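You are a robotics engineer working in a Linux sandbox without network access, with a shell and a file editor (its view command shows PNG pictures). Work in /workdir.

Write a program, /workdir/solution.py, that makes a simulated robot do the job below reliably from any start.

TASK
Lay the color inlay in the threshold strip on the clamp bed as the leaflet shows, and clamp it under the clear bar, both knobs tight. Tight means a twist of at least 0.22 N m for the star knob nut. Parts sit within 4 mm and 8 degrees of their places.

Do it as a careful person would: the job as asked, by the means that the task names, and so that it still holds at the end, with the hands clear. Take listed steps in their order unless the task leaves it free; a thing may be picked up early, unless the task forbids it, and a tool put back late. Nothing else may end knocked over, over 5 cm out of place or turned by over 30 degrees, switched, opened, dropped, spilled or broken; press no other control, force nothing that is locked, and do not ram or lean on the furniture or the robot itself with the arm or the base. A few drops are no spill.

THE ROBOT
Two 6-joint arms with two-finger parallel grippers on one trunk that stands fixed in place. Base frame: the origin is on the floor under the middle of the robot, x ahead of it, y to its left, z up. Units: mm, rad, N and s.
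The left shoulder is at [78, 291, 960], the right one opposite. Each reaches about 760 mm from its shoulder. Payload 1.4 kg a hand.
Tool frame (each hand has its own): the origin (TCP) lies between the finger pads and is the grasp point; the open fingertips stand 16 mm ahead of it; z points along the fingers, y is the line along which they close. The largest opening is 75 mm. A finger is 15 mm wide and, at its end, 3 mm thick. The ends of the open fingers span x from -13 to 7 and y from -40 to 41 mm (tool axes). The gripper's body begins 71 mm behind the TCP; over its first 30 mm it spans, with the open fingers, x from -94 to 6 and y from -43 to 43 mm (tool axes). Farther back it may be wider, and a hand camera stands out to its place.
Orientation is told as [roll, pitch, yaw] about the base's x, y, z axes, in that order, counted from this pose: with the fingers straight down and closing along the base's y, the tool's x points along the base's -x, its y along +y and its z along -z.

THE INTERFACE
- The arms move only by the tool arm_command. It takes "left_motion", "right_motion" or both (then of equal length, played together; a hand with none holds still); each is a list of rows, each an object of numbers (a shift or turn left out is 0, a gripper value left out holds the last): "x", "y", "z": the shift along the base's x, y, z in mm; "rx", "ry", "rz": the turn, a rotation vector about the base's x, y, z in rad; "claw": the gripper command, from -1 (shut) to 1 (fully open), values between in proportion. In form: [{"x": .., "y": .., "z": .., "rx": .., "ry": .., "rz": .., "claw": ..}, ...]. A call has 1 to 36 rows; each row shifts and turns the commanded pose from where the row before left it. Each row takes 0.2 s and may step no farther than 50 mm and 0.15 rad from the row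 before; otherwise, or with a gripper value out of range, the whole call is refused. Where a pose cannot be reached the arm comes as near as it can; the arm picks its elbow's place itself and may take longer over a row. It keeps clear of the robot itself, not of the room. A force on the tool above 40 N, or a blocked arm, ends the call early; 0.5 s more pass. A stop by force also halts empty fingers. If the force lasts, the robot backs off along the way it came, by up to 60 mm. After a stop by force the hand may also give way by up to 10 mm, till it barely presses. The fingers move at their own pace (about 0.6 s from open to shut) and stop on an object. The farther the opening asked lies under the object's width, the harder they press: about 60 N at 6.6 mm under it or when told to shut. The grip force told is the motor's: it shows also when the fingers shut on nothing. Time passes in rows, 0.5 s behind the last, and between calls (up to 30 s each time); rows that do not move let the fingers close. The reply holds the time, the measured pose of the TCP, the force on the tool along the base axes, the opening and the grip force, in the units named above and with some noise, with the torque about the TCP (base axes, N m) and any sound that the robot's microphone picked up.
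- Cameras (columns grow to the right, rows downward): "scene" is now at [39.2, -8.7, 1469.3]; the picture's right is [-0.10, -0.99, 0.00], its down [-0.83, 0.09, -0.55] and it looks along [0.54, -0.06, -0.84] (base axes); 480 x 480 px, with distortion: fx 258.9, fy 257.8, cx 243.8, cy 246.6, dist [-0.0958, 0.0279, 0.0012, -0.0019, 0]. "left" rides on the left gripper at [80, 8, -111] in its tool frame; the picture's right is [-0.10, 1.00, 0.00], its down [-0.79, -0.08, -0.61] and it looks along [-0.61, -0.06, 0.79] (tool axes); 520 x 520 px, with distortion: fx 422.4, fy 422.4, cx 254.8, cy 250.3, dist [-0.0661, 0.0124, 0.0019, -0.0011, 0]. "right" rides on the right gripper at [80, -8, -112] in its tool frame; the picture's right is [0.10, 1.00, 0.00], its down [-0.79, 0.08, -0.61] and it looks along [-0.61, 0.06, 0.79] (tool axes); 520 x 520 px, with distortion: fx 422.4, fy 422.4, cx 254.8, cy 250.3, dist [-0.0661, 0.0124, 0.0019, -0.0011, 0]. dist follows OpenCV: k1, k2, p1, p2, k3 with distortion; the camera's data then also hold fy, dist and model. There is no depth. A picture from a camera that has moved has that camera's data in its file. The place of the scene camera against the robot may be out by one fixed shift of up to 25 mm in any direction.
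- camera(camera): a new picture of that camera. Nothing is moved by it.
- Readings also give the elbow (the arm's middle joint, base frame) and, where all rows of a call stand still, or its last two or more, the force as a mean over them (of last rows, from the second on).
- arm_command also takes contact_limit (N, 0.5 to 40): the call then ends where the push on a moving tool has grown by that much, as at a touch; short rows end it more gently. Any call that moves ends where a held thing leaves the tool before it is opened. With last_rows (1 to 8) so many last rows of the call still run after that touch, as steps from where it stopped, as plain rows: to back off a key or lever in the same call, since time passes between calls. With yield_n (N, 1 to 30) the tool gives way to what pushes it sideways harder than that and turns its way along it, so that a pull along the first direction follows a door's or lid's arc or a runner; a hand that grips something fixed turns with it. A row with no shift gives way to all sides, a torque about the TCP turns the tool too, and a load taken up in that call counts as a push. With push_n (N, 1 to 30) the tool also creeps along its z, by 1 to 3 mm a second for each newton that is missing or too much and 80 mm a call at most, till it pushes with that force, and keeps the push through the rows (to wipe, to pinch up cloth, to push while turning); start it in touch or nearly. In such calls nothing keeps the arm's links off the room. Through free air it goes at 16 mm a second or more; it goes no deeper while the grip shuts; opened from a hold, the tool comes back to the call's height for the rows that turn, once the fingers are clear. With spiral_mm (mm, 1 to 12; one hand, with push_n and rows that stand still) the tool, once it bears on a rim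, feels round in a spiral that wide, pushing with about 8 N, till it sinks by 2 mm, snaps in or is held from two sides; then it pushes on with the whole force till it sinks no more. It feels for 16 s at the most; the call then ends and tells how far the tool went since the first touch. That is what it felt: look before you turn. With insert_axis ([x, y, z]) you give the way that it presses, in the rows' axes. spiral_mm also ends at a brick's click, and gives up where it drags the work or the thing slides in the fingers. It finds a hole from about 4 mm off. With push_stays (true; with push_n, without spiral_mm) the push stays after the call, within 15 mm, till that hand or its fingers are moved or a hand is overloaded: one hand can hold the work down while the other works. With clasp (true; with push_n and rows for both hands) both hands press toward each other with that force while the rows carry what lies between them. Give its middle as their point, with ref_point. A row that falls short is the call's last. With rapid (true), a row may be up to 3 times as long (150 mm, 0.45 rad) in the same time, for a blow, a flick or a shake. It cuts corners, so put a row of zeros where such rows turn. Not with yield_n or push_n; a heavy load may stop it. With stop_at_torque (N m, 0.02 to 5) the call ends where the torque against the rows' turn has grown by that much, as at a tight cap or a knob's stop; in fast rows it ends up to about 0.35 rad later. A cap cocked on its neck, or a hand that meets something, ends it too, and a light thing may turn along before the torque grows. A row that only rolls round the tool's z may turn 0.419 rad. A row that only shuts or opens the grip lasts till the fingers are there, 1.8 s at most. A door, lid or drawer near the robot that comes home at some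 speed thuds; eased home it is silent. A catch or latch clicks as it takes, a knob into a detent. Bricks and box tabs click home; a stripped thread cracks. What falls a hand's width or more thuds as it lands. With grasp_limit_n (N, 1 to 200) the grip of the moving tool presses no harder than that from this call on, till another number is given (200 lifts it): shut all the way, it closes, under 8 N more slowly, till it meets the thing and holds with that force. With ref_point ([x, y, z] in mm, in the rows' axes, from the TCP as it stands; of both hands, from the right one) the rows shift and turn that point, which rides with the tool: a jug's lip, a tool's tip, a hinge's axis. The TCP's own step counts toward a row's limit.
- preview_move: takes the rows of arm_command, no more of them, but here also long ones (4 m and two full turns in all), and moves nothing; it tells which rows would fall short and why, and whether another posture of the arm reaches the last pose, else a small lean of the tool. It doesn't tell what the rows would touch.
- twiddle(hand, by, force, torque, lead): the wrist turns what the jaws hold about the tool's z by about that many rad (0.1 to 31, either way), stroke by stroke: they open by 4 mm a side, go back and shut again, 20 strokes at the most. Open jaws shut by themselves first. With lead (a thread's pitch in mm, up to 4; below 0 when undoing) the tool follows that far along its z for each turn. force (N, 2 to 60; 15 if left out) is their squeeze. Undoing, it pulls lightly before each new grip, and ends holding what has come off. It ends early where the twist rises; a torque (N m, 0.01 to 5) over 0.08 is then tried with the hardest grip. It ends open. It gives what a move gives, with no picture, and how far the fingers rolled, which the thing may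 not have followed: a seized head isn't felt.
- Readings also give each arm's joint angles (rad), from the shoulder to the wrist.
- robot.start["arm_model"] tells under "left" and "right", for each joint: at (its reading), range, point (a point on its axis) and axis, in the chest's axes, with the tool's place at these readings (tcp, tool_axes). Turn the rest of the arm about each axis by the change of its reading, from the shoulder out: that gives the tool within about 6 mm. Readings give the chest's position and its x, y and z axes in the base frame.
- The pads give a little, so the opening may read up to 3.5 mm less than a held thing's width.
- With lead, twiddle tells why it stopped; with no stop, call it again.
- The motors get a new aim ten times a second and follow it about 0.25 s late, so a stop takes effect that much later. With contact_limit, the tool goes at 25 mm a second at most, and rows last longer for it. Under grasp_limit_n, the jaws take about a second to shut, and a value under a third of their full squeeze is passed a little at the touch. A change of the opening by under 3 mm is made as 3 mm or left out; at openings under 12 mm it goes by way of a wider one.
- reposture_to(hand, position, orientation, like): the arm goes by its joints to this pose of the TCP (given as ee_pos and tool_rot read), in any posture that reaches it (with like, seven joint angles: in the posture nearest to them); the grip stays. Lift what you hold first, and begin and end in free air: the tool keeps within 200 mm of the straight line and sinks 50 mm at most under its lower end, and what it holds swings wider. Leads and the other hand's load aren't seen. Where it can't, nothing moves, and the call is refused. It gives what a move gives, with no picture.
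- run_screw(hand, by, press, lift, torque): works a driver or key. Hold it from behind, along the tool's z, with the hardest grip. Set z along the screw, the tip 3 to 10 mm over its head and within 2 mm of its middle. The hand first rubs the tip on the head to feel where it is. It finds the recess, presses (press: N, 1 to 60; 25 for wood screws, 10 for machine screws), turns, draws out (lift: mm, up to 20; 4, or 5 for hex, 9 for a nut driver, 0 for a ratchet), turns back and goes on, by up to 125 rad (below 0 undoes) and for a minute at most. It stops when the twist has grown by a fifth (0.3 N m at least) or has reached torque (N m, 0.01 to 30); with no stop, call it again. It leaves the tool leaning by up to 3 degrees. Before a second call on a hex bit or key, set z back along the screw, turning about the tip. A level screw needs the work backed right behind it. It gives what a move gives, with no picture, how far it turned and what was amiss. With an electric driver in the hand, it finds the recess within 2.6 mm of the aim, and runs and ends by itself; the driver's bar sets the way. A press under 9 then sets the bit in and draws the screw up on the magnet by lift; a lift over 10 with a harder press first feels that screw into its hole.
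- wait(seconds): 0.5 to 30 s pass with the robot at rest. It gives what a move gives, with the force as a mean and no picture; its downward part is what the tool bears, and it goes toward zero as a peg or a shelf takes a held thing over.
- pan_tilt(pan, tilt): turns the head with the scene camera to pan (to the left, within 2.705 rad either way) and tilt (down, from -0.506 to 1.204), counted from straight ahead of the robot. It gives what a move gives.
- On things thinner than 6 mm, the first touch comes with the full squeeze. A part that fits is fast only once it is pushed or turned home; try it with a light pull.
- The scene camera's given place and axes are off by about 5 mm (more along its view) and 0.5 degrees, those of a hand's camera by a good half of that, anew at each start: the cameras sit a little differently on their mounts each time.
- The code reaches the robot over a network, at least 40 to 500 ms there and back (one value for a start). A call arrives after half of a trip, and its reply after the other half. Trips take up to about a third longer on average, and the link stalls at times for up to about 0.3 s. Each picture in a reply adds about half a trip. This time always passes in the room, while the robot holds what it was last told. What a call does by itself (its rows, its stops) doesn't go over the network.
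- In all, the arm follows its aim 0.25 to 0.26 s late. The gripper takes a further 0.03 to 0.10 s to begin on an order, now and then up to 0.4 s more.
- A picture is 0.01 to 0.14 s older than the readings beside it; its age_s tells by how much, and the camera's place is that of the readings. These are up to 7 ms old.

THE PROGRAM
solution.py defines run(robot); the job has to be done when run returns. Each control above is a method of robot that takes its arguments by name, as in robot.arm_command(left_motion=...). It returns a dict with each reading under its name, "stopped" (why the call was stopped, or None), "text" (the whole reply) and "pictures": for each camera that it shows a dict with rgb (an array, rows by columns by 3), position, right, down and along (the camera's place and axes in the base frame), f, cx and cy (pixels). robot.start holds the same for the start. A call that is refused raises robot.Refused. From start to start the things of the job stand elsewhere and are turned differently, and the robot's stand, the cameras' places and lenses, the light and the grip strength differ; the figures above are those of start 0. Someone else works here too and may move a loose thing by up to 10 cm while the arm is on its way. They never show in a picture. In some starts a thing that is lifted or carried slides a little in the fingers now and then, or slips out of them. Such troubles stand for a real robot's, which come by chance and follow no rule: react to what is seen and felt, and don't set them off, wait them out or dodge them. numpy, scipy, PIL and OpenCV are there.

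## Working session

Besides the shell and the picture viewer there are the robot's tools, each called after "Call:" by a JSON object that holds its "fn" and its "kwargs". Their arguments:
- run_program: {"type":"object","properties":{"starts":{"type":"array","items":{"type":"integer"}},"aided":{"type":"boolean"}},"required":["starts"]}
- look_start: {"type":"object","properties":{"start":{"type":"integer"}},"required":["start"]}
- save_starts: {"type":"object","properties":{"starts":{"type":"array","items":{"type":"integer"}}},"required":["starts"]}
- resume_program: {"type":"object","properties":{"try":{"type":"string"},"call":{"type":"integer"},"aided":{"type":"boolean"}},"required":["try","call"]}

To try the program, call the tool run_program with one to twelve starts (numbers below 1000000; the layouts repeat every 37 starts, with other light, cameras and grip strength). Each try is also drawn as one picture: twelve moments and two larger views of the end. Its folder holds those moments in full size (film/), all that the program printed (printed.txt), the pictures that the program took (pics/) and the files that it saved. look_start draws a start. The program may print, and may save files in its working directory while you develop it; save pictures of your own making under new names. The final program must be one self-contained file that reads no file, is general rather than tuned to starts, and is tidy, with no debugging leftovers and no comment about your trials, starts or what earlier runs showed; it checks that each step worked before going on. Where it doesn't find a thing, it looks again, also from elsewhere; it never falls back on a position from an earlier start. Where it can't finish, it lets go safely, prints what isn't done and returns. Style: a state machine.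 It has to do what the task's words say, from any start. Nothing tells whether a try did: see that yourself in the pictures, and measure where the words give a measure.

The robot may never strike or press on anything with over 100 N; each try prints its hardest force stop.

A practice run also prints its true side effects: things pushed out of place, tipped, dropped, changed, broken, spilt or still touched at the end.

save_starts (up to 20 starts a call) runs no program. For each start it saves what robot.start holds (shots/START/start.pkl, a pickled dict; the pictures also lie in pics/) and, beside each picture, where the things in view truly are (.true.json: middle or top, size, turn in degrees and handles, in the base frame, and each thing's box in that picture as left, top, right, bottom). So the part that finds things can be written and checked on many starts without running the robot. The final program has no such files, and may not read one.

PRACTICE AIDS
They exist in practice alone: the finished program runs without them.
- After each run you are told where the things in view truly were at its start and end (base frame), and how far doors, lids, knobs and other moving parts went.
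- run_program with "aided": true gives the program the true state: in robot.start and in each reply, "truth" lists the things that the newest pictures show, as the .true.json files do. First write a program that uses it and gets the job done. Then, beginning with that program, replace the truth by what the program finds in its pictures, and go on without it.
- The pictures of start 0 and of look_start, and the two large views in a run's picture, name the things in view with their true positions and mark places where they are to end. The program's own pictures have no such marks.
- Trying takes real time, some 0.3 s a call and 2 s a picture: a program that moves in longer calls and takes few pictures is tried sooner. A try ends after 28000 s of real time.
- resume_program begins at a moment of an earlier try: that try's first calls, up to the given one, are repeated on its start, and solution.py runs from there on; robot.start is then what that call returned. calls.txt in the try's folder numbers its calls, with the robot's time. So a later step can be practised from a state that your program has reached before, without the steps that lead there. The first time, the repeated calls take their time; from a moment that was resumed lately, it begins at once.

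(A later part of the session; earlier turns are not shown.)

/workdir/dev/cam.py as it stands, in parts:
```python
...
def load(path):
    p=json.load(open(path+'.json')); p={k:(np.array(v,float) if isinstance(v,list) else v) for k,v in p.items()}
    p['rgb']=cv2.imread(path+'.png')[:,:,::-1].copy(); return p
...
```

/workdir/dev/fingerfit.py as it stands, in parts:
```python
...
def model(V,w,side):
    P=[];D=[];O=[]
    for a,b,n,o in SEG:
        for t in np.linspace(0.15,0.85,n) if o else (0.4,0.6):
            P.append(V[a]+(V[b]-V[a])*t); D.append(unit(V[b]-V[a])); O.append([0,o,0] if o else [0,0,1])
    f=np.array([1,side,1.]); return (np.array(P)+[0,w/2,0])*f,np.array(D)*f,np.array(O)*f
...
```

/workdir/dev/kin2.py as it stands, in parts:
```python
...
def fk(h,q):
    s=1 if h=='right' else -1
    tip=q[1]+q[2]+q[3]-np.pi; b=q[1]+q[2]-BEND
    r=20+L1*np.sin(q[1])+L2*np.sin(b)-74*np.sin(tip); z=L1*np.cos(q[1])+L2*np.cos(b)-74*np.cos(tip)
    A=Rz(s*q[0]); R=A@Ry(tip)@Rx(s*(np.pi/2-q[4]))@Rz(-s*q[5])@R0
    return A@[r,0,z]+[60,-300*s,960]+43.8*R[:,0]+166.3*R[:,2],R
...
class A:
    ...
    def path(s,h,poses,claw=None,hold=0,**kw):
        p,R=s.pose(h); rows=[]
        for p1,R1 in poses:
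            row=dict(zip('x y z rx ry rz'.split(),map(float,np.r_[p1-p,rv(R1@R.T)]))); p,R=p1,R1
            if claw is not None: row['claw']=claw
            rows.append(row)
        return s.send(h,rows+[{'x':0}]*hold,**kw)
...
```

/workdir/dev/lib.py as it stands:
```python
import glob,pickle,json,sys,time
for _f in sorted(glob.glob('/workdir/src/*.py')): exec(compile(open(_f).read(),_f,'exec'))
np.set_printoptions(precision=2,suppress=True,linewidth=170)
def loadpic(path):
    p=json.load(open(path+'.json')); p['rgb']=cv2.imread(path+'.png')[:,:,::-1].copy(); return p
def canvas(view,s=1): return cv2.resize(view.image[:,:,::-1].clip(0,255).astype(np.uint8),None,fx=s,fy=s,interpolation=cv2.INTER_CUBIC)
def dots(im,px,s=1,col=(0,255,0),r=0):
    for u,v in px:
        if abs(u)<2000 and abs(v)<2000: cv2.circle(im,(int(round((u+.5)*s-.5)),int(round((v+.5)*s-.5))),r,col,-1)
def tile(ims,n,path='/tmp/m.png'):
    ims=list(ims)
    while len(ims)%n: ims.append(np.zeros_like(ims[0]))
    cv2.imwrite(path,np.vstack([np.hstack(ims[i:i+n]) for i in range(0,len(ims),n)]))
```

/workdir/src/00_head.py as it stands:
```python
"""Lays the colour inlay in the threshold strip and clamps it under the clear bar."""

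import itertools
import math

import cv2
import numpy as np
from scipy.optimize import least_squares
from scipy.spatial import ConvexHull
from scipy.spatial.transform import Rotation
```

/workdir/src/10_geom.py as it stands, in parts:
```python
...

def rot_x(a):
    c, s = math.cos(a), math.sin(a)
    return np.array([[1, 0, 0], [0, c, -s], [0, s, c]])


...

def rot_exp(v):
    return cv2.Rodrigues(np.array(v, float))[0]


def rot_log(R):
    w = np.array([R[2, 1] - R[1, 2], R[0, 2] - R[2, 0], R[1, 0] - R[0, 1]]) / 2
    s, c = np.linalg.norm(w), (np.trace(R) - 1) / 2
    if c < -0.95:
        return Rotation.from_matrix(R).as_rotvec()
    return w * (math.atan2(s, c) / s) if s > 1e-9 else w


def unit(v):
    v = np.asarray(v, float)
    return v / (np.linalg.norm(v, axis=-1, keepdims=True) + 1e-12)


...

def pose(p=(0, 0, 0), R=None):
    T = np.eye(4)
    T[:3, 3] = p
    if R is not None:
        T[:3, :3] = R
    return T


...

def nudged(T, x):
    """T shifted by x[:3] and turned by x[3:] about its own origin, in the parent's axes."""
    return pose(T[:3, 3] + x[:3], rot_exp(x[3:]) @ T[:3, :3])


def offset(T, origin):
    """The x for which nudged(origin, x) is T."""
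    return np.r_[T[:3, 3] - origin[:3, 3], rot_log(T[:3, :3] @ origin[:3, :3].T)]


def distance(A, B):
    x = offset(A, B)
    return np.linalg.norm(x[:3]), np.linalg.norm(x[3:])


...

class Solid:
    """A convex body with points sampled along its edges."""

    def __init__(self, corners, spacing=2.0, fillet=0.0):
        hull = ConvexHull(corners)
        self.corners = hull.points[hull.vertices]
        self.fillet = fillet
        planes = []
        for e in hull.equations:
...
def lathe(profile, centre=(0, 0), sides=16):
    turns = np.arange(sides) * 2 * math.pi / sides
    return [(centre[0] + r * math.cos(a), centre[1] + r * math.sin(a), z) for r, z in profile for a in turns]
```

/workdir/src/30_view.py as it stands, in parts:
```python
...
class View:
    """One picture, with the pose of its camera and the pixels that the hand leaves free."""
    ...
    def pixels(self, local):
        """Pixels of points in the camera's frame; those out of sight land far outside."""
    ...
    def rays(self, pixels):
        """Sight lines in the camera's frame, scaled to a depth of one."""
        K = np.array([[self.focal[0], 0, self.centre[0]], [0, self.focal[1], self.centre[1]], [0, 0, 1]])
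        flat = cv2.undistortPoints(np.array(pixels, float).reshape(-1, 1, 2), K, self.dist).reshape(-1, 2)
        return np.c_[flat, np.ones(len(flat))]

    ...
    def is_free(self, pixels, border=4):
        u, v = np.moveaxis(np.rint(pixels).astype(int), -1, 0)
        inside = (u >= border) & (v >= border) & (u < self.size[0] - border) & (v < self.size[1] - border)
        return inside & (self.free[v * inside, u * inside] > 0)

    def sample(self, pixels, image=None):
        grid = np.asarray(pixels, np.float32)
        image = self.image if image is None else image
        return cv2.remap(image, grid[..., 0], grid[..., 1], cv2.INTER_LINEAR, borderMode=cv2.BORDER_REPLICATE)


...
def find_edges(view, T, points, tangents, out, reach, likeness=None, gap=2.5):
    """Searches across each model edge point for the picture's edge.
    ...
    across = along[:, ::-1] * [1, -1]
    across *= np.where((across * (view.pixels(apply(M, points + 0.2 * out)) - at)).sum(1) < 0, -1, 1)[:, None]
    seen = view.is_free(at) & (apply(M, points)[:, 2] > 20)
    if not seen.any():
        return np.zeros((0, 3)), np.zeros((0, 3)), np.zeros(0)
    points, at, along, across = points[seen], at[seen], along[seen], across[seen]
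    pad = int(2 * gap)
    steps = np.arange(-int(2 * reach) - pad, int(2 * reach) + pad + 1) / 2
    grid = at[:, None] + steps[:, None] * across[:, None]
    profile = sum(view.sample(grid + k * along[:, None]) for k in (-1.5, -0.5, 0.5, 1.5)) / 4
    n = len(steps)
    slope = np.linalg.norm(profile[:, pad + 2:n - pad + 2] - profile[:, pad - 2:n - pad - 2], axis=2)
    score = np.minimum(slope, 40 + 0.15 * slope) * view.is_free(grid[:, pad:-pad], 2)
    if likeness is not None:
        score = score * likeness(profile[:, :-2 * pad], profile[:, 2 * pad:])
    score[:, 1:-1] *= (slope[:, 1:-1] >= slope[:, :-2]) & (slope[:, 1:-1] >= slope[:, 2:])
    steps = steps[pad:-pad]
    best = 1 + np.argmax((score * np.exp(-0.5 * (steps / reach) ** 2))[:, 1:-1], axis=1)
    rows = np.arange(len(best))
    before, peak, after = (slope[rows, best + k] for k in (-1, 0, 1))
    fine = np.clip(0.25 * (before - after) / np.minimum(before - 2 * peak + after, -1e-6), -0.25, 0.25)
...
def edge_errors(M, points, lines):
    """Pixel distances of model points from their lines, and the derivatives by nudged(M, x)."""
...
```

View /tmp/m.png

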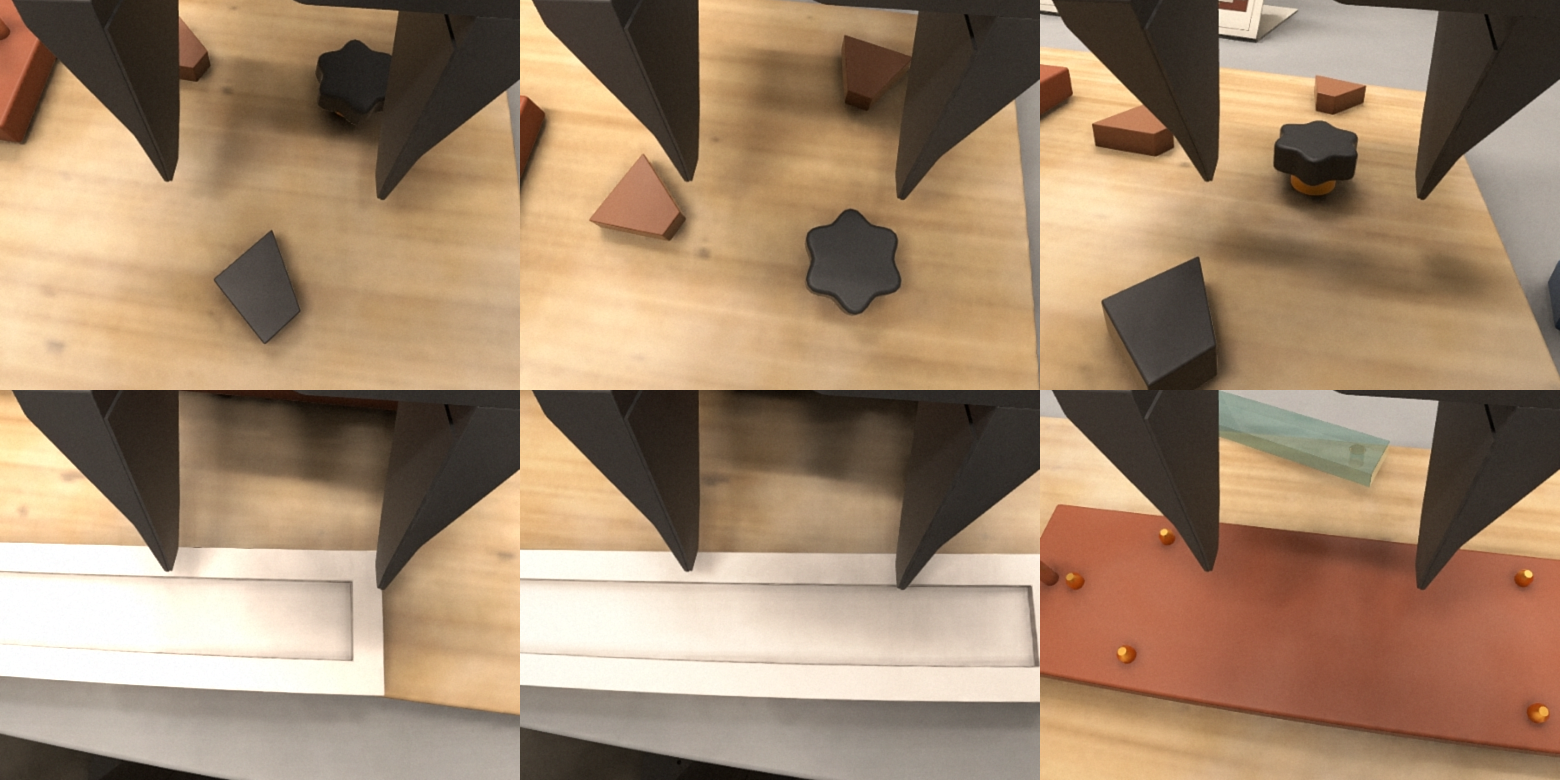

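```bash
cd /workdir && python3 - <<'E'
import re
s=open('src/10_geom.py').read()
a=s.index('def rot_x'); b=s.index('def rot_exp')
s=s[:a]+'''def spin(axis, angle):
    """The rotation about axis 0, 1 or 2; an array of angles gives an array of rotations."""
    R = np.zeros(np.shape(angle) + (3, 3))
    i, j = (axis + 1) % 3, (axis + 2) % 3
    R[..., axis, axis] = 1
    R[..., i, i] = R[..., j, j] = np.cos(angle)
    R[..., j, i] = np.sin(angle)
    R[..., i, j] = -R[..., j, i]
    return R


def rot_x(angle):
    return spin(0, angle)


def rot_y(angle):
    return spin(1, angle)


def rot_z(angle):
    return spin(2, angle)


'''+s[b:]
a=s.index('def rot_log'); b=s.index('def unit')
s=s[:a]+'''def rot_log(R):
    return Rotation.from_matrix(R).as_rotvec()


'''+s[b:]
a=s.index('def pose'); b=s.index('def nudged')
s=s[:a]+'''def pose(p=(0, 0, 0), R=np.eye(3)):
    T = np.zeros(np.broadcast_shapes(np.shape(p)[:-1], np.shape(R)[:-2]) + (4, 4))
    T[..., :3, 3], T[..., :3, :3], T[..., 3, 3] = p, R, 1
    return T


def inverse(T):
    R = np.swapaxes(T[..., :3, :3], -1, -2)
    return pose(-(R @ T[..., :3, 3:])[..., 0], R)


def apply(T, points):
    moved = np.asarray(points, float) @ np.swapaxes(T[..., :3, :3], -1, -2)
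    return moved + (T[:3, 3] if T.ndim == 2 else T[..., None, :3, 3])


def shifted(T, d):
    return pose(T[..., :3, 3] + d, T[..., :3, :3])


'''+s[b:]
a=s.index('def offset'); b=s.index('def distance')
s=s[:a]+'''def offset(T, origin):
    """The x for which nudged(origin, x) is T."""
    turn = rot_log(T[..., :3, :3] @ np.swapaxes(origin[..., :3, :3], -1, -2))
    return np.concatenate([T[..., :3, 3] - origin[..., :3, 3], turn], axis=-1)


'''+s[b:]
s=s.replace('''class Solid:''','''def grid(*axes):
    """Every combination of the given values, as one flat array for each axis."""
    return [a.ravel() for a in np.meshgrid(*axes, indexing="ij")]


def degrees(first, last, step):
    return np.radians(np.arange(first, last + step / 2, step))


def logistic(x):
    return 1 / (1 + np.exp(-np.clip(x, -30, 30)))


class Solid:''')
open('src/10_geom.py','w').write(s)
s=open('src/30_view.py').read()
s=s.replace("        grid = np.asarray(pixels, np.float32)","        at = np.asarray(pixels, np.float32)").replace("cv2.remap(image, grid[..., 0], grid[..., 1]","cv2.remap(image, at[..., 0], at[..., 1]")
s=s.replace("    grid = at[:, None] + steps","    probes = at[:, None] + steps").replace("view.sample(grid + k","view.sample(probes + k").replace("view.is_free(grid[:, pad","view.is_free(probes[:, pad")
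open('src/30_view.py','w').write(s)
import scipy; print(scipy.__version__)
E
python3 - <<'E'
import pickle,numpy as np
st=pickle.load(open('/workdir/shots/3/start.pkl','rb'))
print([k for k in st]); print({k:v for k,v in st['pictures']['right'].items() if k!='rgb'})
print(st['text'][-900:])
import json
for s in range(20):
    t=json.load(open(f'/workdir/shots/{s}/pics/000_scene.true.json'))['things']
    print(s,[(x['name'][:9],x['centre'],x['size'],x['yaw'],x['tilt']) for x in t if 'bar' in x['name'] or not any(k in x['name'] for k in('piece','knob','strip','bed','board'))])
E
```

```text
1.16.1
['stopped', 'text', 't', 'left_ee_pos', 'left_tool_rot', 'left_wrist_force', 'left_moment', 'left_grip_width', 'left_finger_force', 'left_joint angles', 'left_elbow', 'right_ee_pos', 'right_tool_rot', 'right_wrist_force', 'right_moment', 'right_grip_width', 'right_finger_force', 'right_joint angles', 'right_elbow', 'chest position', 'chest axes', 'head pan, tilt', 'pictures', 'arm_model']
{'position': array([ 209.4, -424.1, 1083.8]), 'right': array([-0.0958,  0.9953, -0.0135]), 'down': array([0.7904, 0.0843, 0.6067]), 'along': array([ 0.605 ,  0.0474, -0.7948]), 'f': 422.4, 'cx': 254.8, 'cy': 250.3, 'fy': 422.4, 'dist': array([-0.0661,  0.0124,  0.0019, -0.0011,  0.    ]), 'model': 'radial', 'age_s': 0.02}
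t: 0.0
left_ee_pos: [225.9, 500.7, 1026.3]
left_tool_rot: [0.016, -0.005, 0.0]
left_wrist_force: [0.4, 0.0, -1.1]
left_moment: [0.0, 0.01, -0.02]
left_grip_width: 75.0
left_finger_force: 0.1
left_joint angles: [-0.757, 0.07, 0.0, 1.567, 1.489, 1.578, -0.759]
left_elbow: [88.0, 325.9, 1223.1]
right_ee_pos: [289.6, -418.6, 971.9]
right_tool_rot: [-0.016, 0.005, -0.002]
right_wrist_force: [0.3, 0.2, 0.4]
right_moment: [0.01, 0.02, 0.02]
right_grip_width: 75.0
right_finger_force: 0.1
right_joint angles: [-0.401, 0.098, 0.0, 1.756, 1.286, 1.587, -0.398]
right_elbow: [102.3, -317.9, 1223.0]
chest position: [0.2, -0.1, 960.0]
chest axes: [[1.0, 0.0004, 0.0], [-0.0004, 1.0, 0.0], [0.0, 0.0, 1.0]]
head pan, tilt: [0.009, 0.974]
0 [('clear pre', [721.0, -102.0, 755.0], [336.0, 34.0, 12.0], 106.0, 8)]
1 [('clear pre', [647.0, -54.0, 758.0], [336.0, 34.0, 12.0], 96.0, 0)]
2 [('clear pre', [710.0, -48.0, 746.0], [336.0, 34.0, 12.0], -90.0, 0)]
3 [('clear pre', [617.0, -20.0, 758.0], [336.0, 34.0, 12.0], -90.0, 0)]
4 [('clear pre', [578.0, 71.0, 755.0], [336.0, 34.0, 12.0], 72.0, 7)]
5 [('clear pre', [617.0, 80.0, 758.0], [336.0, 34.0, 12.0], -90.0, 0), ('folded cr', [521.0, -709.0, 769.0], [286.0, 372.0, 20.0], -89.0, 0), ('folded cr', [538.0, -704.0, 749.0], [286.0, 372.0, 20.0], -91.0, 0)]
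6 [('clear pre', [685.0, -4.0, 758.0], [336.0, 34.0, 12.0], -95.0, 0)]
7 [('clear pre', [729.0, -85.0, 754.0], [336.0, 34.0, 12.0], -77.0, 9)]
8 [('clear pre', [635.0, -136.0, 746.0], [336.0, 34.0, 12.0], -91.0, 0)]
9 [('clear pre', [703.0, -180.0, 758.0], [336.0, 34.0, 12.0], -104.0, 12)]
10 [('clear pre', [726.0, -6.0, 755.0], [336.0, 34.0, 12.0], 105.0, 8)]
11 [('clear pre', [613.0, 189.0, 758.0], [336.0, 34.0, 12.0], 85.0, 0)]
12 [('clear pre', [710.0, -232.0, 757.0], [336.0, 34.0, 12.0], 70.0, 9)]
13 [('clear pre', [597.0, -110.0, 758.0], [336.0, 34.0, 12.0], -94.0, 0)]
14 [('clear pre', [612.0, -22.0, 755.0], [336.0, 34.0, 12.0], 85.0, 17)]
15 [('clear pre', [617.0, 30.0, 758.0], [336.0, 34.0, 12.0], -90.0, 0)]
16 [('clear pre', [667.0, -70.0, 758.0], [336.0, 34.0, 12.0], -90.0, 0)]
17 [('clear pre', [617.0, 30.0, 758.0], [336.0, 34.0, 12.0], -90.0, 0)]
18 [('clear pre', [634.0, 78.0, 754.0], [336.0, 34.0, 12.0], -74.0, 7), ('folded cr', [471.0, -709.0, 769.0], [286.0, 372.0, 20.0], -89.0, 0)]
19 [('clear pre', [645.0, -87.0, 758.0], [336.0, 34.0, 12.0], 89.0, 0)]
```

```bash
cd /workdir && cat > src/20_arm.py <<'E'


# ----------------------------------------------------------------- the arms

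UPPER_ARM, FOREARM, FOREARM_BEND = 264.0, math.hypot(245, 60), math.atan2(60, 245)
SHOULDER_LINK, WRIST_LINK = 20.0, 74.0
TCP_FROM_WRIST = np.array([43.8, 0.0, 166.3])
JOINT_LOW = np.array([-2.583, -1.536, 0.035, -1.536, 0.035, -2.059])
JOINT_HIGH = np.array([3.019, 2.059, 3.054, 1.536, 3.107, 2.059])
FULL_OPENING = 75.0
UNMODELLED = np.diag(np.array([0.35, 0.35, 0.35, 0.002, 0.002, 0.002]) ** 2)


class Setback(Exception):
    """A step did not work out; the state machine decides how to go on."""


def shoulder(side):
    return np.array([60.0, -300.0 * side, 960.0])


def forward(side, q):
    """Tool poses in the base frame for joint angles q (the six that move)."""
    swing, lift, elbow, wrist, sideways, roll = np.moveaxis(q, -1, 0)
    tip, fore = lift + elbow + wrist - math.pi, lift + elbow - FOREARM_BEND
    out = SHOULDER_LINK + UPPER_ARM * np.sin(lift) + FOREARM * np.sin(fore) - WRIST_LINK * np.sin(tip)
    up = UPPER_ARM * np.cos(lift) + FOREARM * np.cos(fore) - WRIST_LINK * np.cos(tip)
    R = rot_z(side * swing) @ rot_y(tip) @ rot_x(side * (math.pi / 2 - sideways)) @ rot_z(-side * roll)
    R = R @ FINGERS_DOWN
    p = np.stack([out * np.cos(swing), side * out * np.sin(swing), up], axis=-1)
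    return pose(p + shoulder(side) + R @ TCP_FROM_WRIST, R)


def backward(side, T):
    """Joint angles for tool poses, and how far the elbow is from stretched out, in mm."""
    w = T[..., :3, 3] - T[..., :3, :3] @ TCP_FROM_WRIST - shoulder(side)
    swing = np.arctan2(w[..., 1], w[..., 0])
    R = rot_z(-swing) @ T[..., :3, :3]
    tip, sideways = np.arctan2(-R[..., 0, 2], -R[..., 2, 2]), np.arcsin(np.clip(R[..., 1, 2], -1, 1))
    R = rot_x(-sideways) @ rot_y(-tip) @ R @ FINGERS_DOWN
    out = np.hypot(w[..., 0], w[..., 1]) - SHOULDER_LINK + WRIST_LINK * np.sin(tip)
    up = w[..., 2] + WRIST_LINK * np.cos(tip)
    span = np.hypot(out, up)
    bend = np.arccos(np.clip((span ** 2 - UPPER_ARM ** 2 - FOREARM ** 2) / (2 * UPPER_ARM * FOREARM), -1, 1))
    lift = np.arctan2(out, up) - np.arctan2(FOREARM * np.sin(bend), UPPER_ARM + FOREARM * np.cos(bend))
    elbow = bend + FOREARM_BEND
    roll = -side * np.arctan2(R[..., 1, 0], R[..., 0, 0])
    q = [side * swing, lift, elbow, tip + math.pi - lift - elbow, math.pi / 2 - side * sideways, roll]
    return np.stack(q, axis=-1), UPPER_ARM + FOREARM - span


def gravity_torques(side, q):
    """Rough torques of the arm's own weight on its joints, in N m."""
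    swing, lift, elbow, wrist, sideways, roll = np.moveaxis(q, -1, 0)
    tip = lift + elbow + wrist - math.pi
    upper, fore = UPPER_ARM * np.sin(lift), FOREARM * np.sin(lift + elbow - FOREARM_BEND)
    bent = rot_y(tip) @ rot_x(side * (math.pi / 2 - sideways))
    R = bent @ rot_z(-side * roll) @ FINGERS_DOWN
    hand = R @ np.array([20.0, 0.0, 60.0])
    moment = np.cross(hand, -0.9 * UP)
    at_wrist = 0.9 * hand[..., 0] - 1.15 * WRIST_LINK * np.sin(tip)
    at_elbow = at_wrist + 2.0 * fore
    torques = [0 * swing, at_elbow + 3.3 * upper, at_elbow, at_wrist,
               -side * (moment * bent[..., 0]).sum(-1), side * (moment * R[..., 2]).sum(-1)]
    return np.stack(torques, axis=-1) / 102


class Calibration:
    """Where a hand truly is on the bench, given its joint readings; learnt from pictures.

    The unknowns are the joints' zero errors, their sag under load, and small displacements of the
    arm's foot and of the hand on the wrist.
    """

    SPREAD = np.r_[[0.035] * 6, 1e-6, 0.003, 0.003, 0.015, 0.02, 0.02, [18.0] * 3, [0.012] * 3,
                   [0.7] * 3, [0.003] * 3]

    def __init__(self, side, base):
        self.side, self.base = side, base
        self.x = np.zeros(len(self.SPREAD))
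        self.covariance = np.diag(self.SPREAD ** 2)
        self.sightings = []
        self.last_miss = np.eye(4)

    def ends(self, x):
        foot = pose(shoulder(self.side))
        return self.base @ nudged(foot, x[12:18]) @ inverse(foot), nudged(np.eye(4), x[18:])

    def modelled(self, q, x):
        foot, flange = self.ends(x)
        return foot @ forward(self.side, q + x[:6] + x[6:12] * gravity_torques(self.side, q)) @ flange

    def slopes(self, q):
        T = self.modelled(q, self.x)
        steps = np.diag(self.SPREAD * 1e-3)
        return np.stack([offset(self.modelled(q, self.x + s), T) / s.sum() for s in steps], axis=-1)

    def tool(self, q):
        return self.modelled(q, self.x) @ self.last_miss

    def joints(self, T):
        """The readings at which the tool is truly at T, and whether the arm can get there."""
        foot, flange = self.ends(self.x)
        q, slack = backward(self.side, inverse(foot) @ T @ inverse(flange @ self.last_miss))
        q = q - self.x[:6] - self.x[6:12] * gravity_torques(self.side, q)
        inside = np.all((q > JOINT_LOW + 0.05) & (q < JOINT_HIGH - 0.05), axis=-1)
        return q, inside & (slack > 2.5) & (q[..., 2] > FOREARM_BEND + 0.22)

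    def doubt(self, q):
        J = self.slopes(q)
        return J @ self.covariance @ J.T + 2 * UNMODELLED

    def learn(self, q, T, information):
        """Takes in that the tool was seen at T."""
        weight = np.linalg.inv(np.eye(6) + information @ UNMODELLED) @ information
        self.sightings.append((q, T, (weight + weight.T) / 2))
        Q, seen, W = (np.array(column) for column in zip(*self.sightings))
        prior = np.diag(self.SPREAD ** -2.0)
        for _ in range(3):
            J, e = self.slopes(Q), offset(self.modelled(Q, self.x), seen)
            trust = 1 / (1 + np.einsum("ni,nij,nj->n", e, W, e) / 60)
            JW = np.einsum("nia,nij,n->naj", J, W, trust)
            self.covariance = np.linalg.inv(prior + np.einsum("naj,njb->ab", JW, J))
            self.x = self.x - self.covariance @ (prior @ self.x + np.einsum("naj,nj->a", JW, e))
        self.last_miss = inverse(self.modelled(q, self.x)) @ T


def blend(A, B, shares):
    x = offset(B, A)
    return np.array([nudged(A, x * s) for s in shares])


def eased(count):
    """Shares of a way for count rows, with a gentle start and end."""
    speed = np.minimum(1, np.minimum(np.arange(1, count + 1), np.arange(count, 0, -1)) / 3)
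    return np.cumsum(speed) / speed.sum()


class Arm:
    """Moves one arm through true poses on the bench and keeps track of what it was last told."""

    def __init__(self, robot, name):
        self.robot, self.name = robot, name
        self.side = 1 if name == "right" else -1
        self.read(robot.start)
        self.aim = self.reading
        self.told_mount = inverse(self.reading) @ View(robot.start["pictures"][name]).told
        self.mount = self.told_mount
        self.model = Calibration(self.side, np.eye(4))
        self.held = self.in_hand = None

    def read(self, reply):
        R = Rotation.from_euler("xyz", reply[self.name + "_tool_rot"]).as_matrix()
        self.reading = pose(reply[self.name + "_ee_pos"], R @ FINGERS_DOWN)
        self.opening = float(reply[self.name + "_grip_width"])
        self.moment = np.array(reply[self.name + "_moment"], float)

    @property
    def q(self):
        return backward(self.side, self.reading)[0]

    @property
    def tool(self):
        return self.model.tool(self.q)

    @property
    def goal(self):
        """Where the tool would truly be if it had got to its aim."""
        return self.model.tool(backward(self.side, self.aim)[0])

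    def reaches(self, T):
        return self.model.joints(T)[1]

    def told(self, T):
        return forward(self.side, self.model.joints(T)[0])

    def send(self, aims, rest=1, opening=None, **options):
        """One row for each aim. Returns why the rows were stopped, if they were."""
        steps = [np.zeros(6)] * rest
        if len(aims):
            steps = list(offset(np.array(aims), np.array([self.aim, *aims[:-1]]))) + steps
            self.aim = aims[-1]
        rows = [dict(zip(("x", "y", "z", "rx", "ry", "rz"), map(float, step))) for step in steps]
        if opening is not None:
            rows[0]["claw"] = float(np.clip(2 * opening / FULL_OPENING - 1, -1, 1))
        for first in range(0, len(rows), 36):
            reply = self.robot.arm_command(**{self.name + "_motion": rows[first:first + 36]}, **options)
            self.read(reply)
            if reply["stopped"]:
                self.aim = self.reading
                return reply["stopped"]
        return None

    def play(self, aims, **options):
        stopped = self.send(aims, **options)
        if stopped:
            raise Setback(f"the {self.name} arm was stopped: {stopped}")

    def sweep(self, way, step=40.0, **options):
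        """Follows way(shares), a curve of told poses, in as few rows as the step allows."""
        for count in itertools.count(1):
            aims = way(eased(count))
            x = offset(aims, np.array([way(np.zeros(1))[0], *aims[:-1]]))
            if np.linalg.norm(x[:, :3], axis=1).max() < step and np.linalg.norm(x[:, 3:], axis=1).max() < 0.12:
                return self.play(aims, **options)

    def slide(self, T, step=10.0, **options):
        """Takes the aim straight to the true pose T."""
        start, end = self.aim, self.told(T)
        self.sweep(lambda shares: blend(start, end, shares), step, **options)

    def settle(self, T, within=0.5, axes=(1, 1, 0.5), tries=6):
        """Creeps up on T in free air, against the joints' friction."""
        for attempt in range(tries):
            error = offset(self.told(T), self.reading)
            if np.linalg.norm(error[:3] * axes) < within and np.linalg.norm(error[3:]) < 0.012:
                return
            gain = 0.8 if attempt == 0 else 0.55
            self.play(blend(self.aim, nudged(self.aim, gain * error), np.arange(1, 5) / 4), rest=2)

    def set_opening(self, opening, force=200):
        self.play([], opening=opening, grasp_limit_n=force)
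        self.play([], rest=2)
E
cat > src/40_things.py <<'E'


# ----------------------------------------------------------------- the things of the job
# The bench frame has the base's axes, and its origin on the board under the middle of the bed.
# Each thing's own frame has its length along x and its origin in the middle of its underside.

BOARD_HEIGHT, TABLE = 752.0, -12.0
BED_TOP, STUD_TOP, STUD_PLACE, STUD_RADIUS = 18.0, 61.0, 152.3, 4.0
STRIP_SIZE, GROOVE_SIZE = (264.0, 55.6, 13.0), (241.4, 30.6, 3.0)
BAR_SIZE = (336.0, 34.0, 12.0)
PIECE_WIDTH, PIECE_HEIGHT = 30.0, 12.5
KNOB_HEIGHT, HUB_HEIGHT, HUB_RADIUS, LOBE_RADIUS = 23.0, 9.0, 10.0, 19.5
ACROSS = pose(R=rot_z(-math.pi / 2))
HALF_TURN = pose(R=rot_z(math.pi))

BED = Solid(box(92.4, 340.4, 1.8, BED_TOP - 1.8), 4.0, fillet=1.8)
BOARD = Solid(np.add(box(308.0, 798.0, TABLE + 1, -1.0), (-20, 0, 0)), 6.0, fillet=1.0)
PINS = [Solid(lathe([(4, BED_TOP), (4, BED_TOP + 5), (2, BED_TOP + 8)], centre), 1.5)
        for centre in [(0, 136.9), (0, -136.9), *itertools.product((-32.5, 32.5), (-95.3, 95.3))]]
STUDS = [Solid(lathe([(STUD_RADIUS, BED_TOP), (STUD_RADIUS, 57), (3, 58.5)], (0, y)), 2.0)
         for y in (STUD_PLACE, -STUD_PLACE)]

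# The leaflet's pattern, in the order of laying: for the left half of the groove, each piece's
# middle and the ends of its far and near sides. The right half is the same, turned half round.
PATTERN = [
    ("black", -105, (-15, 15), (-15, 3)),
    ("pink", -84, (-6, 18), (-18, 6)),
    ("green", -60, (-6, 6), (-18, 18)),
    ("brown", -36, (-18, 18), (-6, 6)),
    ("blue", -12, (-6, 18), (-18, 6)),
]

# One finger, with y counted outward from its pad.
FINGER_OUTER = np.array([[5.64, 3.22, 13.17], [5.84, 7.55, -11.96], [6.13, 24.87, -53.99]])
FINGER_INNER = np.array([[-7.49, -0.52, 12.38], [-51.3, 2.24, -35.8]])
FINGER_TIP = np.array([[4.22, 0.21, 16.97], [4.92, 2.03, 18.02]])
FINGER_LENGTH = 17.0


def both_fingers(points, opening):
    points = np.asarray(points, float) + (0, opening / 2, 0)
    return points, points * (1, -1, 1)


def between(a, b, shares):
    return np.add(a, np.outer(shares, np.subtract(b, a)))
E
cat > src/50_fit.py <<'E'


# ----------------------------------------------------------------- fitting shapes to pictures

Fit = collections.namedtuple("Fit", "T information share count")


def spread(*sigmas):
    return np.diag(np.array(sigmas, float) ** 2)


def fit_edges(views, T, outline, doubt, reaches, centre=None):
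    """Moves a shape from pose T until its outline lies on the edges in the pictures.

    outline(view, eye, reach) yields (points, tangents, outward directions, likeness) in the shape's
    frame. doubt is the covariance of the pose about centre. The share of the fit is the part of
    the outline in sight that found its edge.
    """
    centre, prior = T if centre is None else centre, np.linalg.inv(doubt)
    information, share, count = np.zeros((6, 6)), 0.0, 0
    for reach in reaches:
        matches, expected = [], 0
        for view in views:
            eye = apply(inverse(T), view.T[:3, 3])
            for points, tangents, out, likeness in outline(view, eye, reach):
                points, lines, strength = find_edges(view, T, points, tangents, out, reach, likeness)
                expected += len(points)
                matches.append((view.T, points[strength > 6], lines[strength > 6]))
        if sum(len(points) for _, points, _ in matches) < 6:
            return Fit(T, np.zeros((6, 6)), 0.0, 0)
        for _ in range(4):
            errors, slopes = [], []
            for camera, points, lines in matches:
                e, J = edge_errors(inverse(camera) @ T, points, lines)
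                errors.append(e)
                slopes.append(J @ np.kron(np.eye(2), camera[:3, :3].T))
            e, J = np.concatenate(errors), np.vstack(slopes)
            w = 1 / (1 + (e / max(0.6, reach / 4)) ** 2) / max(1, reach / 2) ** 2
            information = J.T @ (J * w[:, None])
            T = nudged(T, -np.linalg.solve(information + prior, J.T @ (w * e) + prior @ offset(T, centre)))
        count = int((abs(e) < 1.2).sum())
        share = count / expected
    return Fit(T, information, share, count)


DIRECTIONS = np.stack([np.cos(degrees(0, 345, 15)), np.sin(degrees(0, 345, 15))])


def extent(points):
    """How far a cloud of picture points reaches in each direction."""
    return (points @ DIRECTIONS).max(axis=-2)


class Blob:
    """A patch of one colour, by its extent on the camera's undistorted picture plane."""

    def __init__(self, view, mask):
        contour = max(cv2.findContours(mask, cv2.RETR_EXTERNAL, cv2.CHAIN_APPROX_NONE)[0], key=len)
        self.view, self.mask, self.area = view, mask, int(mask.sum())
        rim = contour[:, 0].astype(float)
        reach = view.rays(rim)[:, :2] @ DIRECTIONS * view.focal[0]
        self.extent = reach.max(axis=0) + 0.4
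        self.whole = view.is_free(rim[reach.argmax(axis=0)] + 3 * DIRECTIONS.T, 1)
        self.middle = np.argwhere(mask).mean(axis=0)[::-1]

    def errors(self, corners, T):
        """By how many pixels the shape at T oversteps the patch; where that is cut off, only falling short counts."""
        local = apply(inverse(self.view.T) @ T, corners)
        over = extent(local[..., :2] / np.maximum(local[..., 2:], 10)) * self.view.focal[0] - self.extent
        return np.where(self.whole, over, np.minimum(over, 0))

    def fit(self, corners, T, doubt):
        root = np.linalg.cholesky(doubt)

        def residuals(z):
            return np.r_[self.errors(corners, nudged(T, root @ z)) / 1.5, z]

        best = least_squares(residuals, np.zeros(6), loss="soft_l1", max_nfev=25)
        return nudged(T, root @ best.x), best.cost


def blobs(view, mask, smallest):
    mask = cv2.morphologyEx(mask.astype(np.uint8) & view.free, cv2.MORPH_OPEN, np.ones((3, 3), np.uint8))
    count, labels, stats, _ = cv2.connectedComponentsWithStats(mask, connectivity=4)
    found = [Blob(view, (labels == k).astype(np.uint8)) for k in range(1, count) if stats[k, 4] >= smallest]
    return sorted(found, key=lambda blob: -blob.area)


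def finger_outline(opening):
    shares = np.linspace(0.15, 0.85, 12)
    edges = [(*FINGER_OUTER[:2], (0, 1, 0), shares), (*FINGER_OUTER[1:], (0, 1, 0), shares),
             (*FINGER_INNER, (0, -1, 0), shares), (*FINGER_TIP, (0, 0, 1), (0.4, 0.6))]
    points = np.vstack([between(a, b, s) for a, b, _, s in edges])
    tangents = np.vstack([np.tile(unit(b - a), (len(s), 1)) for a, b, _, s in edges])
    out = np.vstack([np.tile(o, (len(s), 1)) for _, _, o, s in edges])

    def darker_inside(inside, outside):
        return np.clip((outside.sum(-1) - inside.sum(-1)) / 150, 0, 1) * (inside.max(-1) < 110)

    parts = [np.vstack(both_fingers(a, w)) for a, w in ((points, opening), (tangents, 0), (out, 0))]
    return lambda view, eye, reach: [(*parts, darker_inside)]


def find_mount(arm, picture):
    """Where the camera sits on the hand, from where it sees the open fingers."""
    view = View(picture, np.eye(4))
    doubt = spread(3, 3, 3, 0.002, 0.002, 0.002)
    fit = fit_edges([view], inverse(arm.told_mount), finger_outline(arm.opening), doubt, (22, 14, 8, 4, 3))
    return inverse(fit.T), fit.share


def hide_fingers(view, arm):
    covered = np.zeros_like(view.free)
    finger = np.vstack([FINGER_TIP, FINGER_OUTER, [(6, 32, -70), (-60, 2, -60)], FINGER_INNER[::-1]])
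    for corners in both_fingers(finger, arm.opening):
        cv2.fillPoly(covered, [np.int32(view.pixels(apply(inverse(arm.mount), corners)))], 1)
    covered[372:] = 1
    view.free = 1 - cv2.dilate(covered, np.ones((9, 9), np.uint8))
E
sed -i 's/^import itertools/import collections\nimport itertools/' src/00_head.py
cat > /tmp/a.py <<'E'
exec(open('/workdir/dev/lib.py').read())
sys.path.insert(0,'/workdir/dev'); import kin2
rs=np.random.RandomState(0)
for side,h in((1,'right'),(-1,'left')):
    Q=rs.uniform([-1,0,.6,-1,.8,-2],[1,1,2,1,2.3,2],(50,6)); T=forward(side,Q)
    print(abs(backward(side,T)[0]-Q).max(), max(abs(kin2.fk(h,q)[0]-t[:3,3]).max() for q,t in zip(Q,T)))
class R: pass
for s in range(20):
    r=R(); r.start=pickle.load(open(f'/workdir/shots/{s}/start.pkl','rb'))
    o=[]
    for h in('left','right'):
        a=Arm(r,h); t=time.time(); m,sh=find_mount(a,r.start['pictures'][h]); o+=[offset(m,a.told_mount)[:3],'%.2f'%sh]
    print(s,*o)
print(time.time()-t)
E
python3 /tmp/a.py
```

```text
1.6653345369377348e-15 2.2737367544323206e-13
5.662137425588298e-15 2.2737367544323206e-13
0 [-0.61  1.71  2.41] 0.93 [ 0.37 -1.82  1.18] 0.93
1 [-2.84 -0.04  1.34] 0.97 [-0.47  1.26  2.  ] 0.97
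2 [ 0.3  -1.73  0.19] 0.96 [-0.42 -0.32 -0.8 ] 0.96
3 [ 1.88 -1.29 -1.56] 0.96 [ 1.41  0.07 -0.04] 0.95
4 [ 0.18  1.45 -1.05] 0.97 [ 4.87  1.91 -5.86] 0.97
5 [-4.53 -1.62  1.38] 0.93 [-0.38 -0.74  0.33] 0.99
6 [-2.79 -0.55 -2.91] 0.93 [ 1.61 -1.71  0.8 ] 0.95
7 [-1.47  1.98  0.39] 1.00 [ 1.36 -3.88  1.56] 0.93
8 [ 1.46 -2.95 -1.86] 0.97 [-5.29 -0.87 -0.1 ] 0.96
9 [-0.4  -4.79  3.43] 0.92 [ 2.92 -0.3  -1.36] 0.93
10 [-1.88 -0.43  3.54] 0.95 [-3.16 -1.33 -2.04] 0.96
11 [ 1.29  0.07 -0.36] 0.96 [ 0.89 -2.31 -5.1 ] 0.95
12 [-0.12 -3.6   1.4 ] 0.92 [-1.28  0.72  0.79] 0.96
13 [ 0.78 -0.15  1.68] 0.97 [-1.58 -0.06 -1.22] 0.96
14 [0.57 1.86 1.3 ] 0.96 [0.51 3.55 1.46] 0.95
15 [-0.49  2.12 -0.38] 0.96 [-2.08  0.03  2.24] 0.93
16 [-6.72  0.12  5.51] 0.96 [ 0.61 -1.45 -3.99] 0.96
17 [-0.95  1.29  2.15] 0.99 [ 5.41  2.82 -1.07] 0.95
18 [-1.77  2.13  0.28] 0.92 [ 0.69 -0.3   1.73] 0.97
19 [ 2.79 -0.66 -0.69] 0.97 [0.61 1.8  5.19] 0.95
0.010561704635620117
```

```bash
cd /workdir && cat > /tmp/a.py <<'E'
exec(open('/workdir/dev/lib.py').read())
class R: pass
for s in (3,4):
    r=R(); r.start=pickle.load(open(f'/workdir/shots/{s}/start.pkl','rb'))
    L=pickle.load(open(f'/workdir/runs/006_start{s}/log.pkl','rb'))
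    for h,idx in (('right',[5,9,13,23,24,25,26]),('left',[32,36,40,50,51,52,53])):
        a=Arm(r,h); print(s,h,a.told_mount[:3,3],np.degrees(rot_log(a.told_mount[:3,:3])))
        m,sh=find_mount(a,r.start['pictures'][h]); print('  start',inverse(m)[:3,3],sh)
        for i in idx:
            a.opening=L[i]['rd'][h+'_grip_width']; m,sh=find_mount(a,L[i]['pic']); print('  ',i,a.opening,inverse(m)[:3,3],'%.2f'%sh)
E
python3 /tmp/a.py
```

```text
3 right [  80.75   -7.44 -111.39] [-30.64 -27.62  81.12]
  start [ -0.81  -2.89 138.61] 0.9459459459459459
   5 75.0 [ -0.81  -2.92 138.72] 0.96
   9 75.0 [ -0.85  -3.02 138.63] 0.74
   13 75.0 [ -0.81  -2.96 138.69] 0.95
   23 75.0 [ -0.83  -2.89 138.65] 0.95
   24 56.0 [ -0.85  -2.91 138.64] 0.97
   25 38.0 [ -0.89  -2.93 138.7 ] 0.93
   26 19.0 [ -0.91  -2.85 138.19] 0.89
3 left [  80.14    8.1  -112.39] [-28.45 -31.31  91.81]
  start [  1.21  -4.6  140.48] 0.9605263157894737
   32 75.0 [  1.24  -4.57 140.42] 0.97
   36 75.0 [  1.2   -4.59 140.45] 0.95
   40 75.0 [  1.21  -4.57 140.42] 0.95
   50 75.0 [  1.22  -4.58 140.42] 0.96
   51 56.0 [  1.22  -4.52 140.36] 0.99
   52 38.0 [  1.27  -4.45 140.  ] 0.99
   53 19.0 [  1.29  -4.4  139.41] 1.00
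4 right [  79.71   -6.83 -111.44] [-30.64 -27.61  81.17]
  start [ -3.59  -4.75 144.58] 0.9733333333333334
   5 75.1 [ -3.6   -4.75 144.59] 0.97
   9 75.1 [ -3.58  -4.78 144.64] 0.97
   13 75.1 [ -3.59  -4.83 144.65] 0.97
   23 75.1 [ -3.58  -4.76 144.59] 0.97
   24 55.9 [ -3.55  -4.64 143.9 ] 1.00
   25 38.1 [ -3.54  -4.61 144.08] 0.99
   26 18.9 [ -3.49  -4.42 142.2 ] 0.95
4 left [  79.63    7.98 -112.52] [-28.5  -31.31  91.8 ]
  start [ -1.66  -6.03 138.99] 0.9733333333333334
   32 75.1 [ -1.61  -6.   139.1 ] 0.95
   36 75.1 [ -1.67  -6.03 138.99] 0.97
   40 75.1 [ -1.68  -6.01 139.  ] 0.97
   50 75.1 [ -1.67  -6.04 139.04] 0.96
   51 55.9 [ -1.61  -5.93 138.43] 0.99
   52 38.1 [ -1.58  -5.87 138.6 ] 1.00
   53 18.9 [ -1.51  -5.78 137.38] 1.00
```

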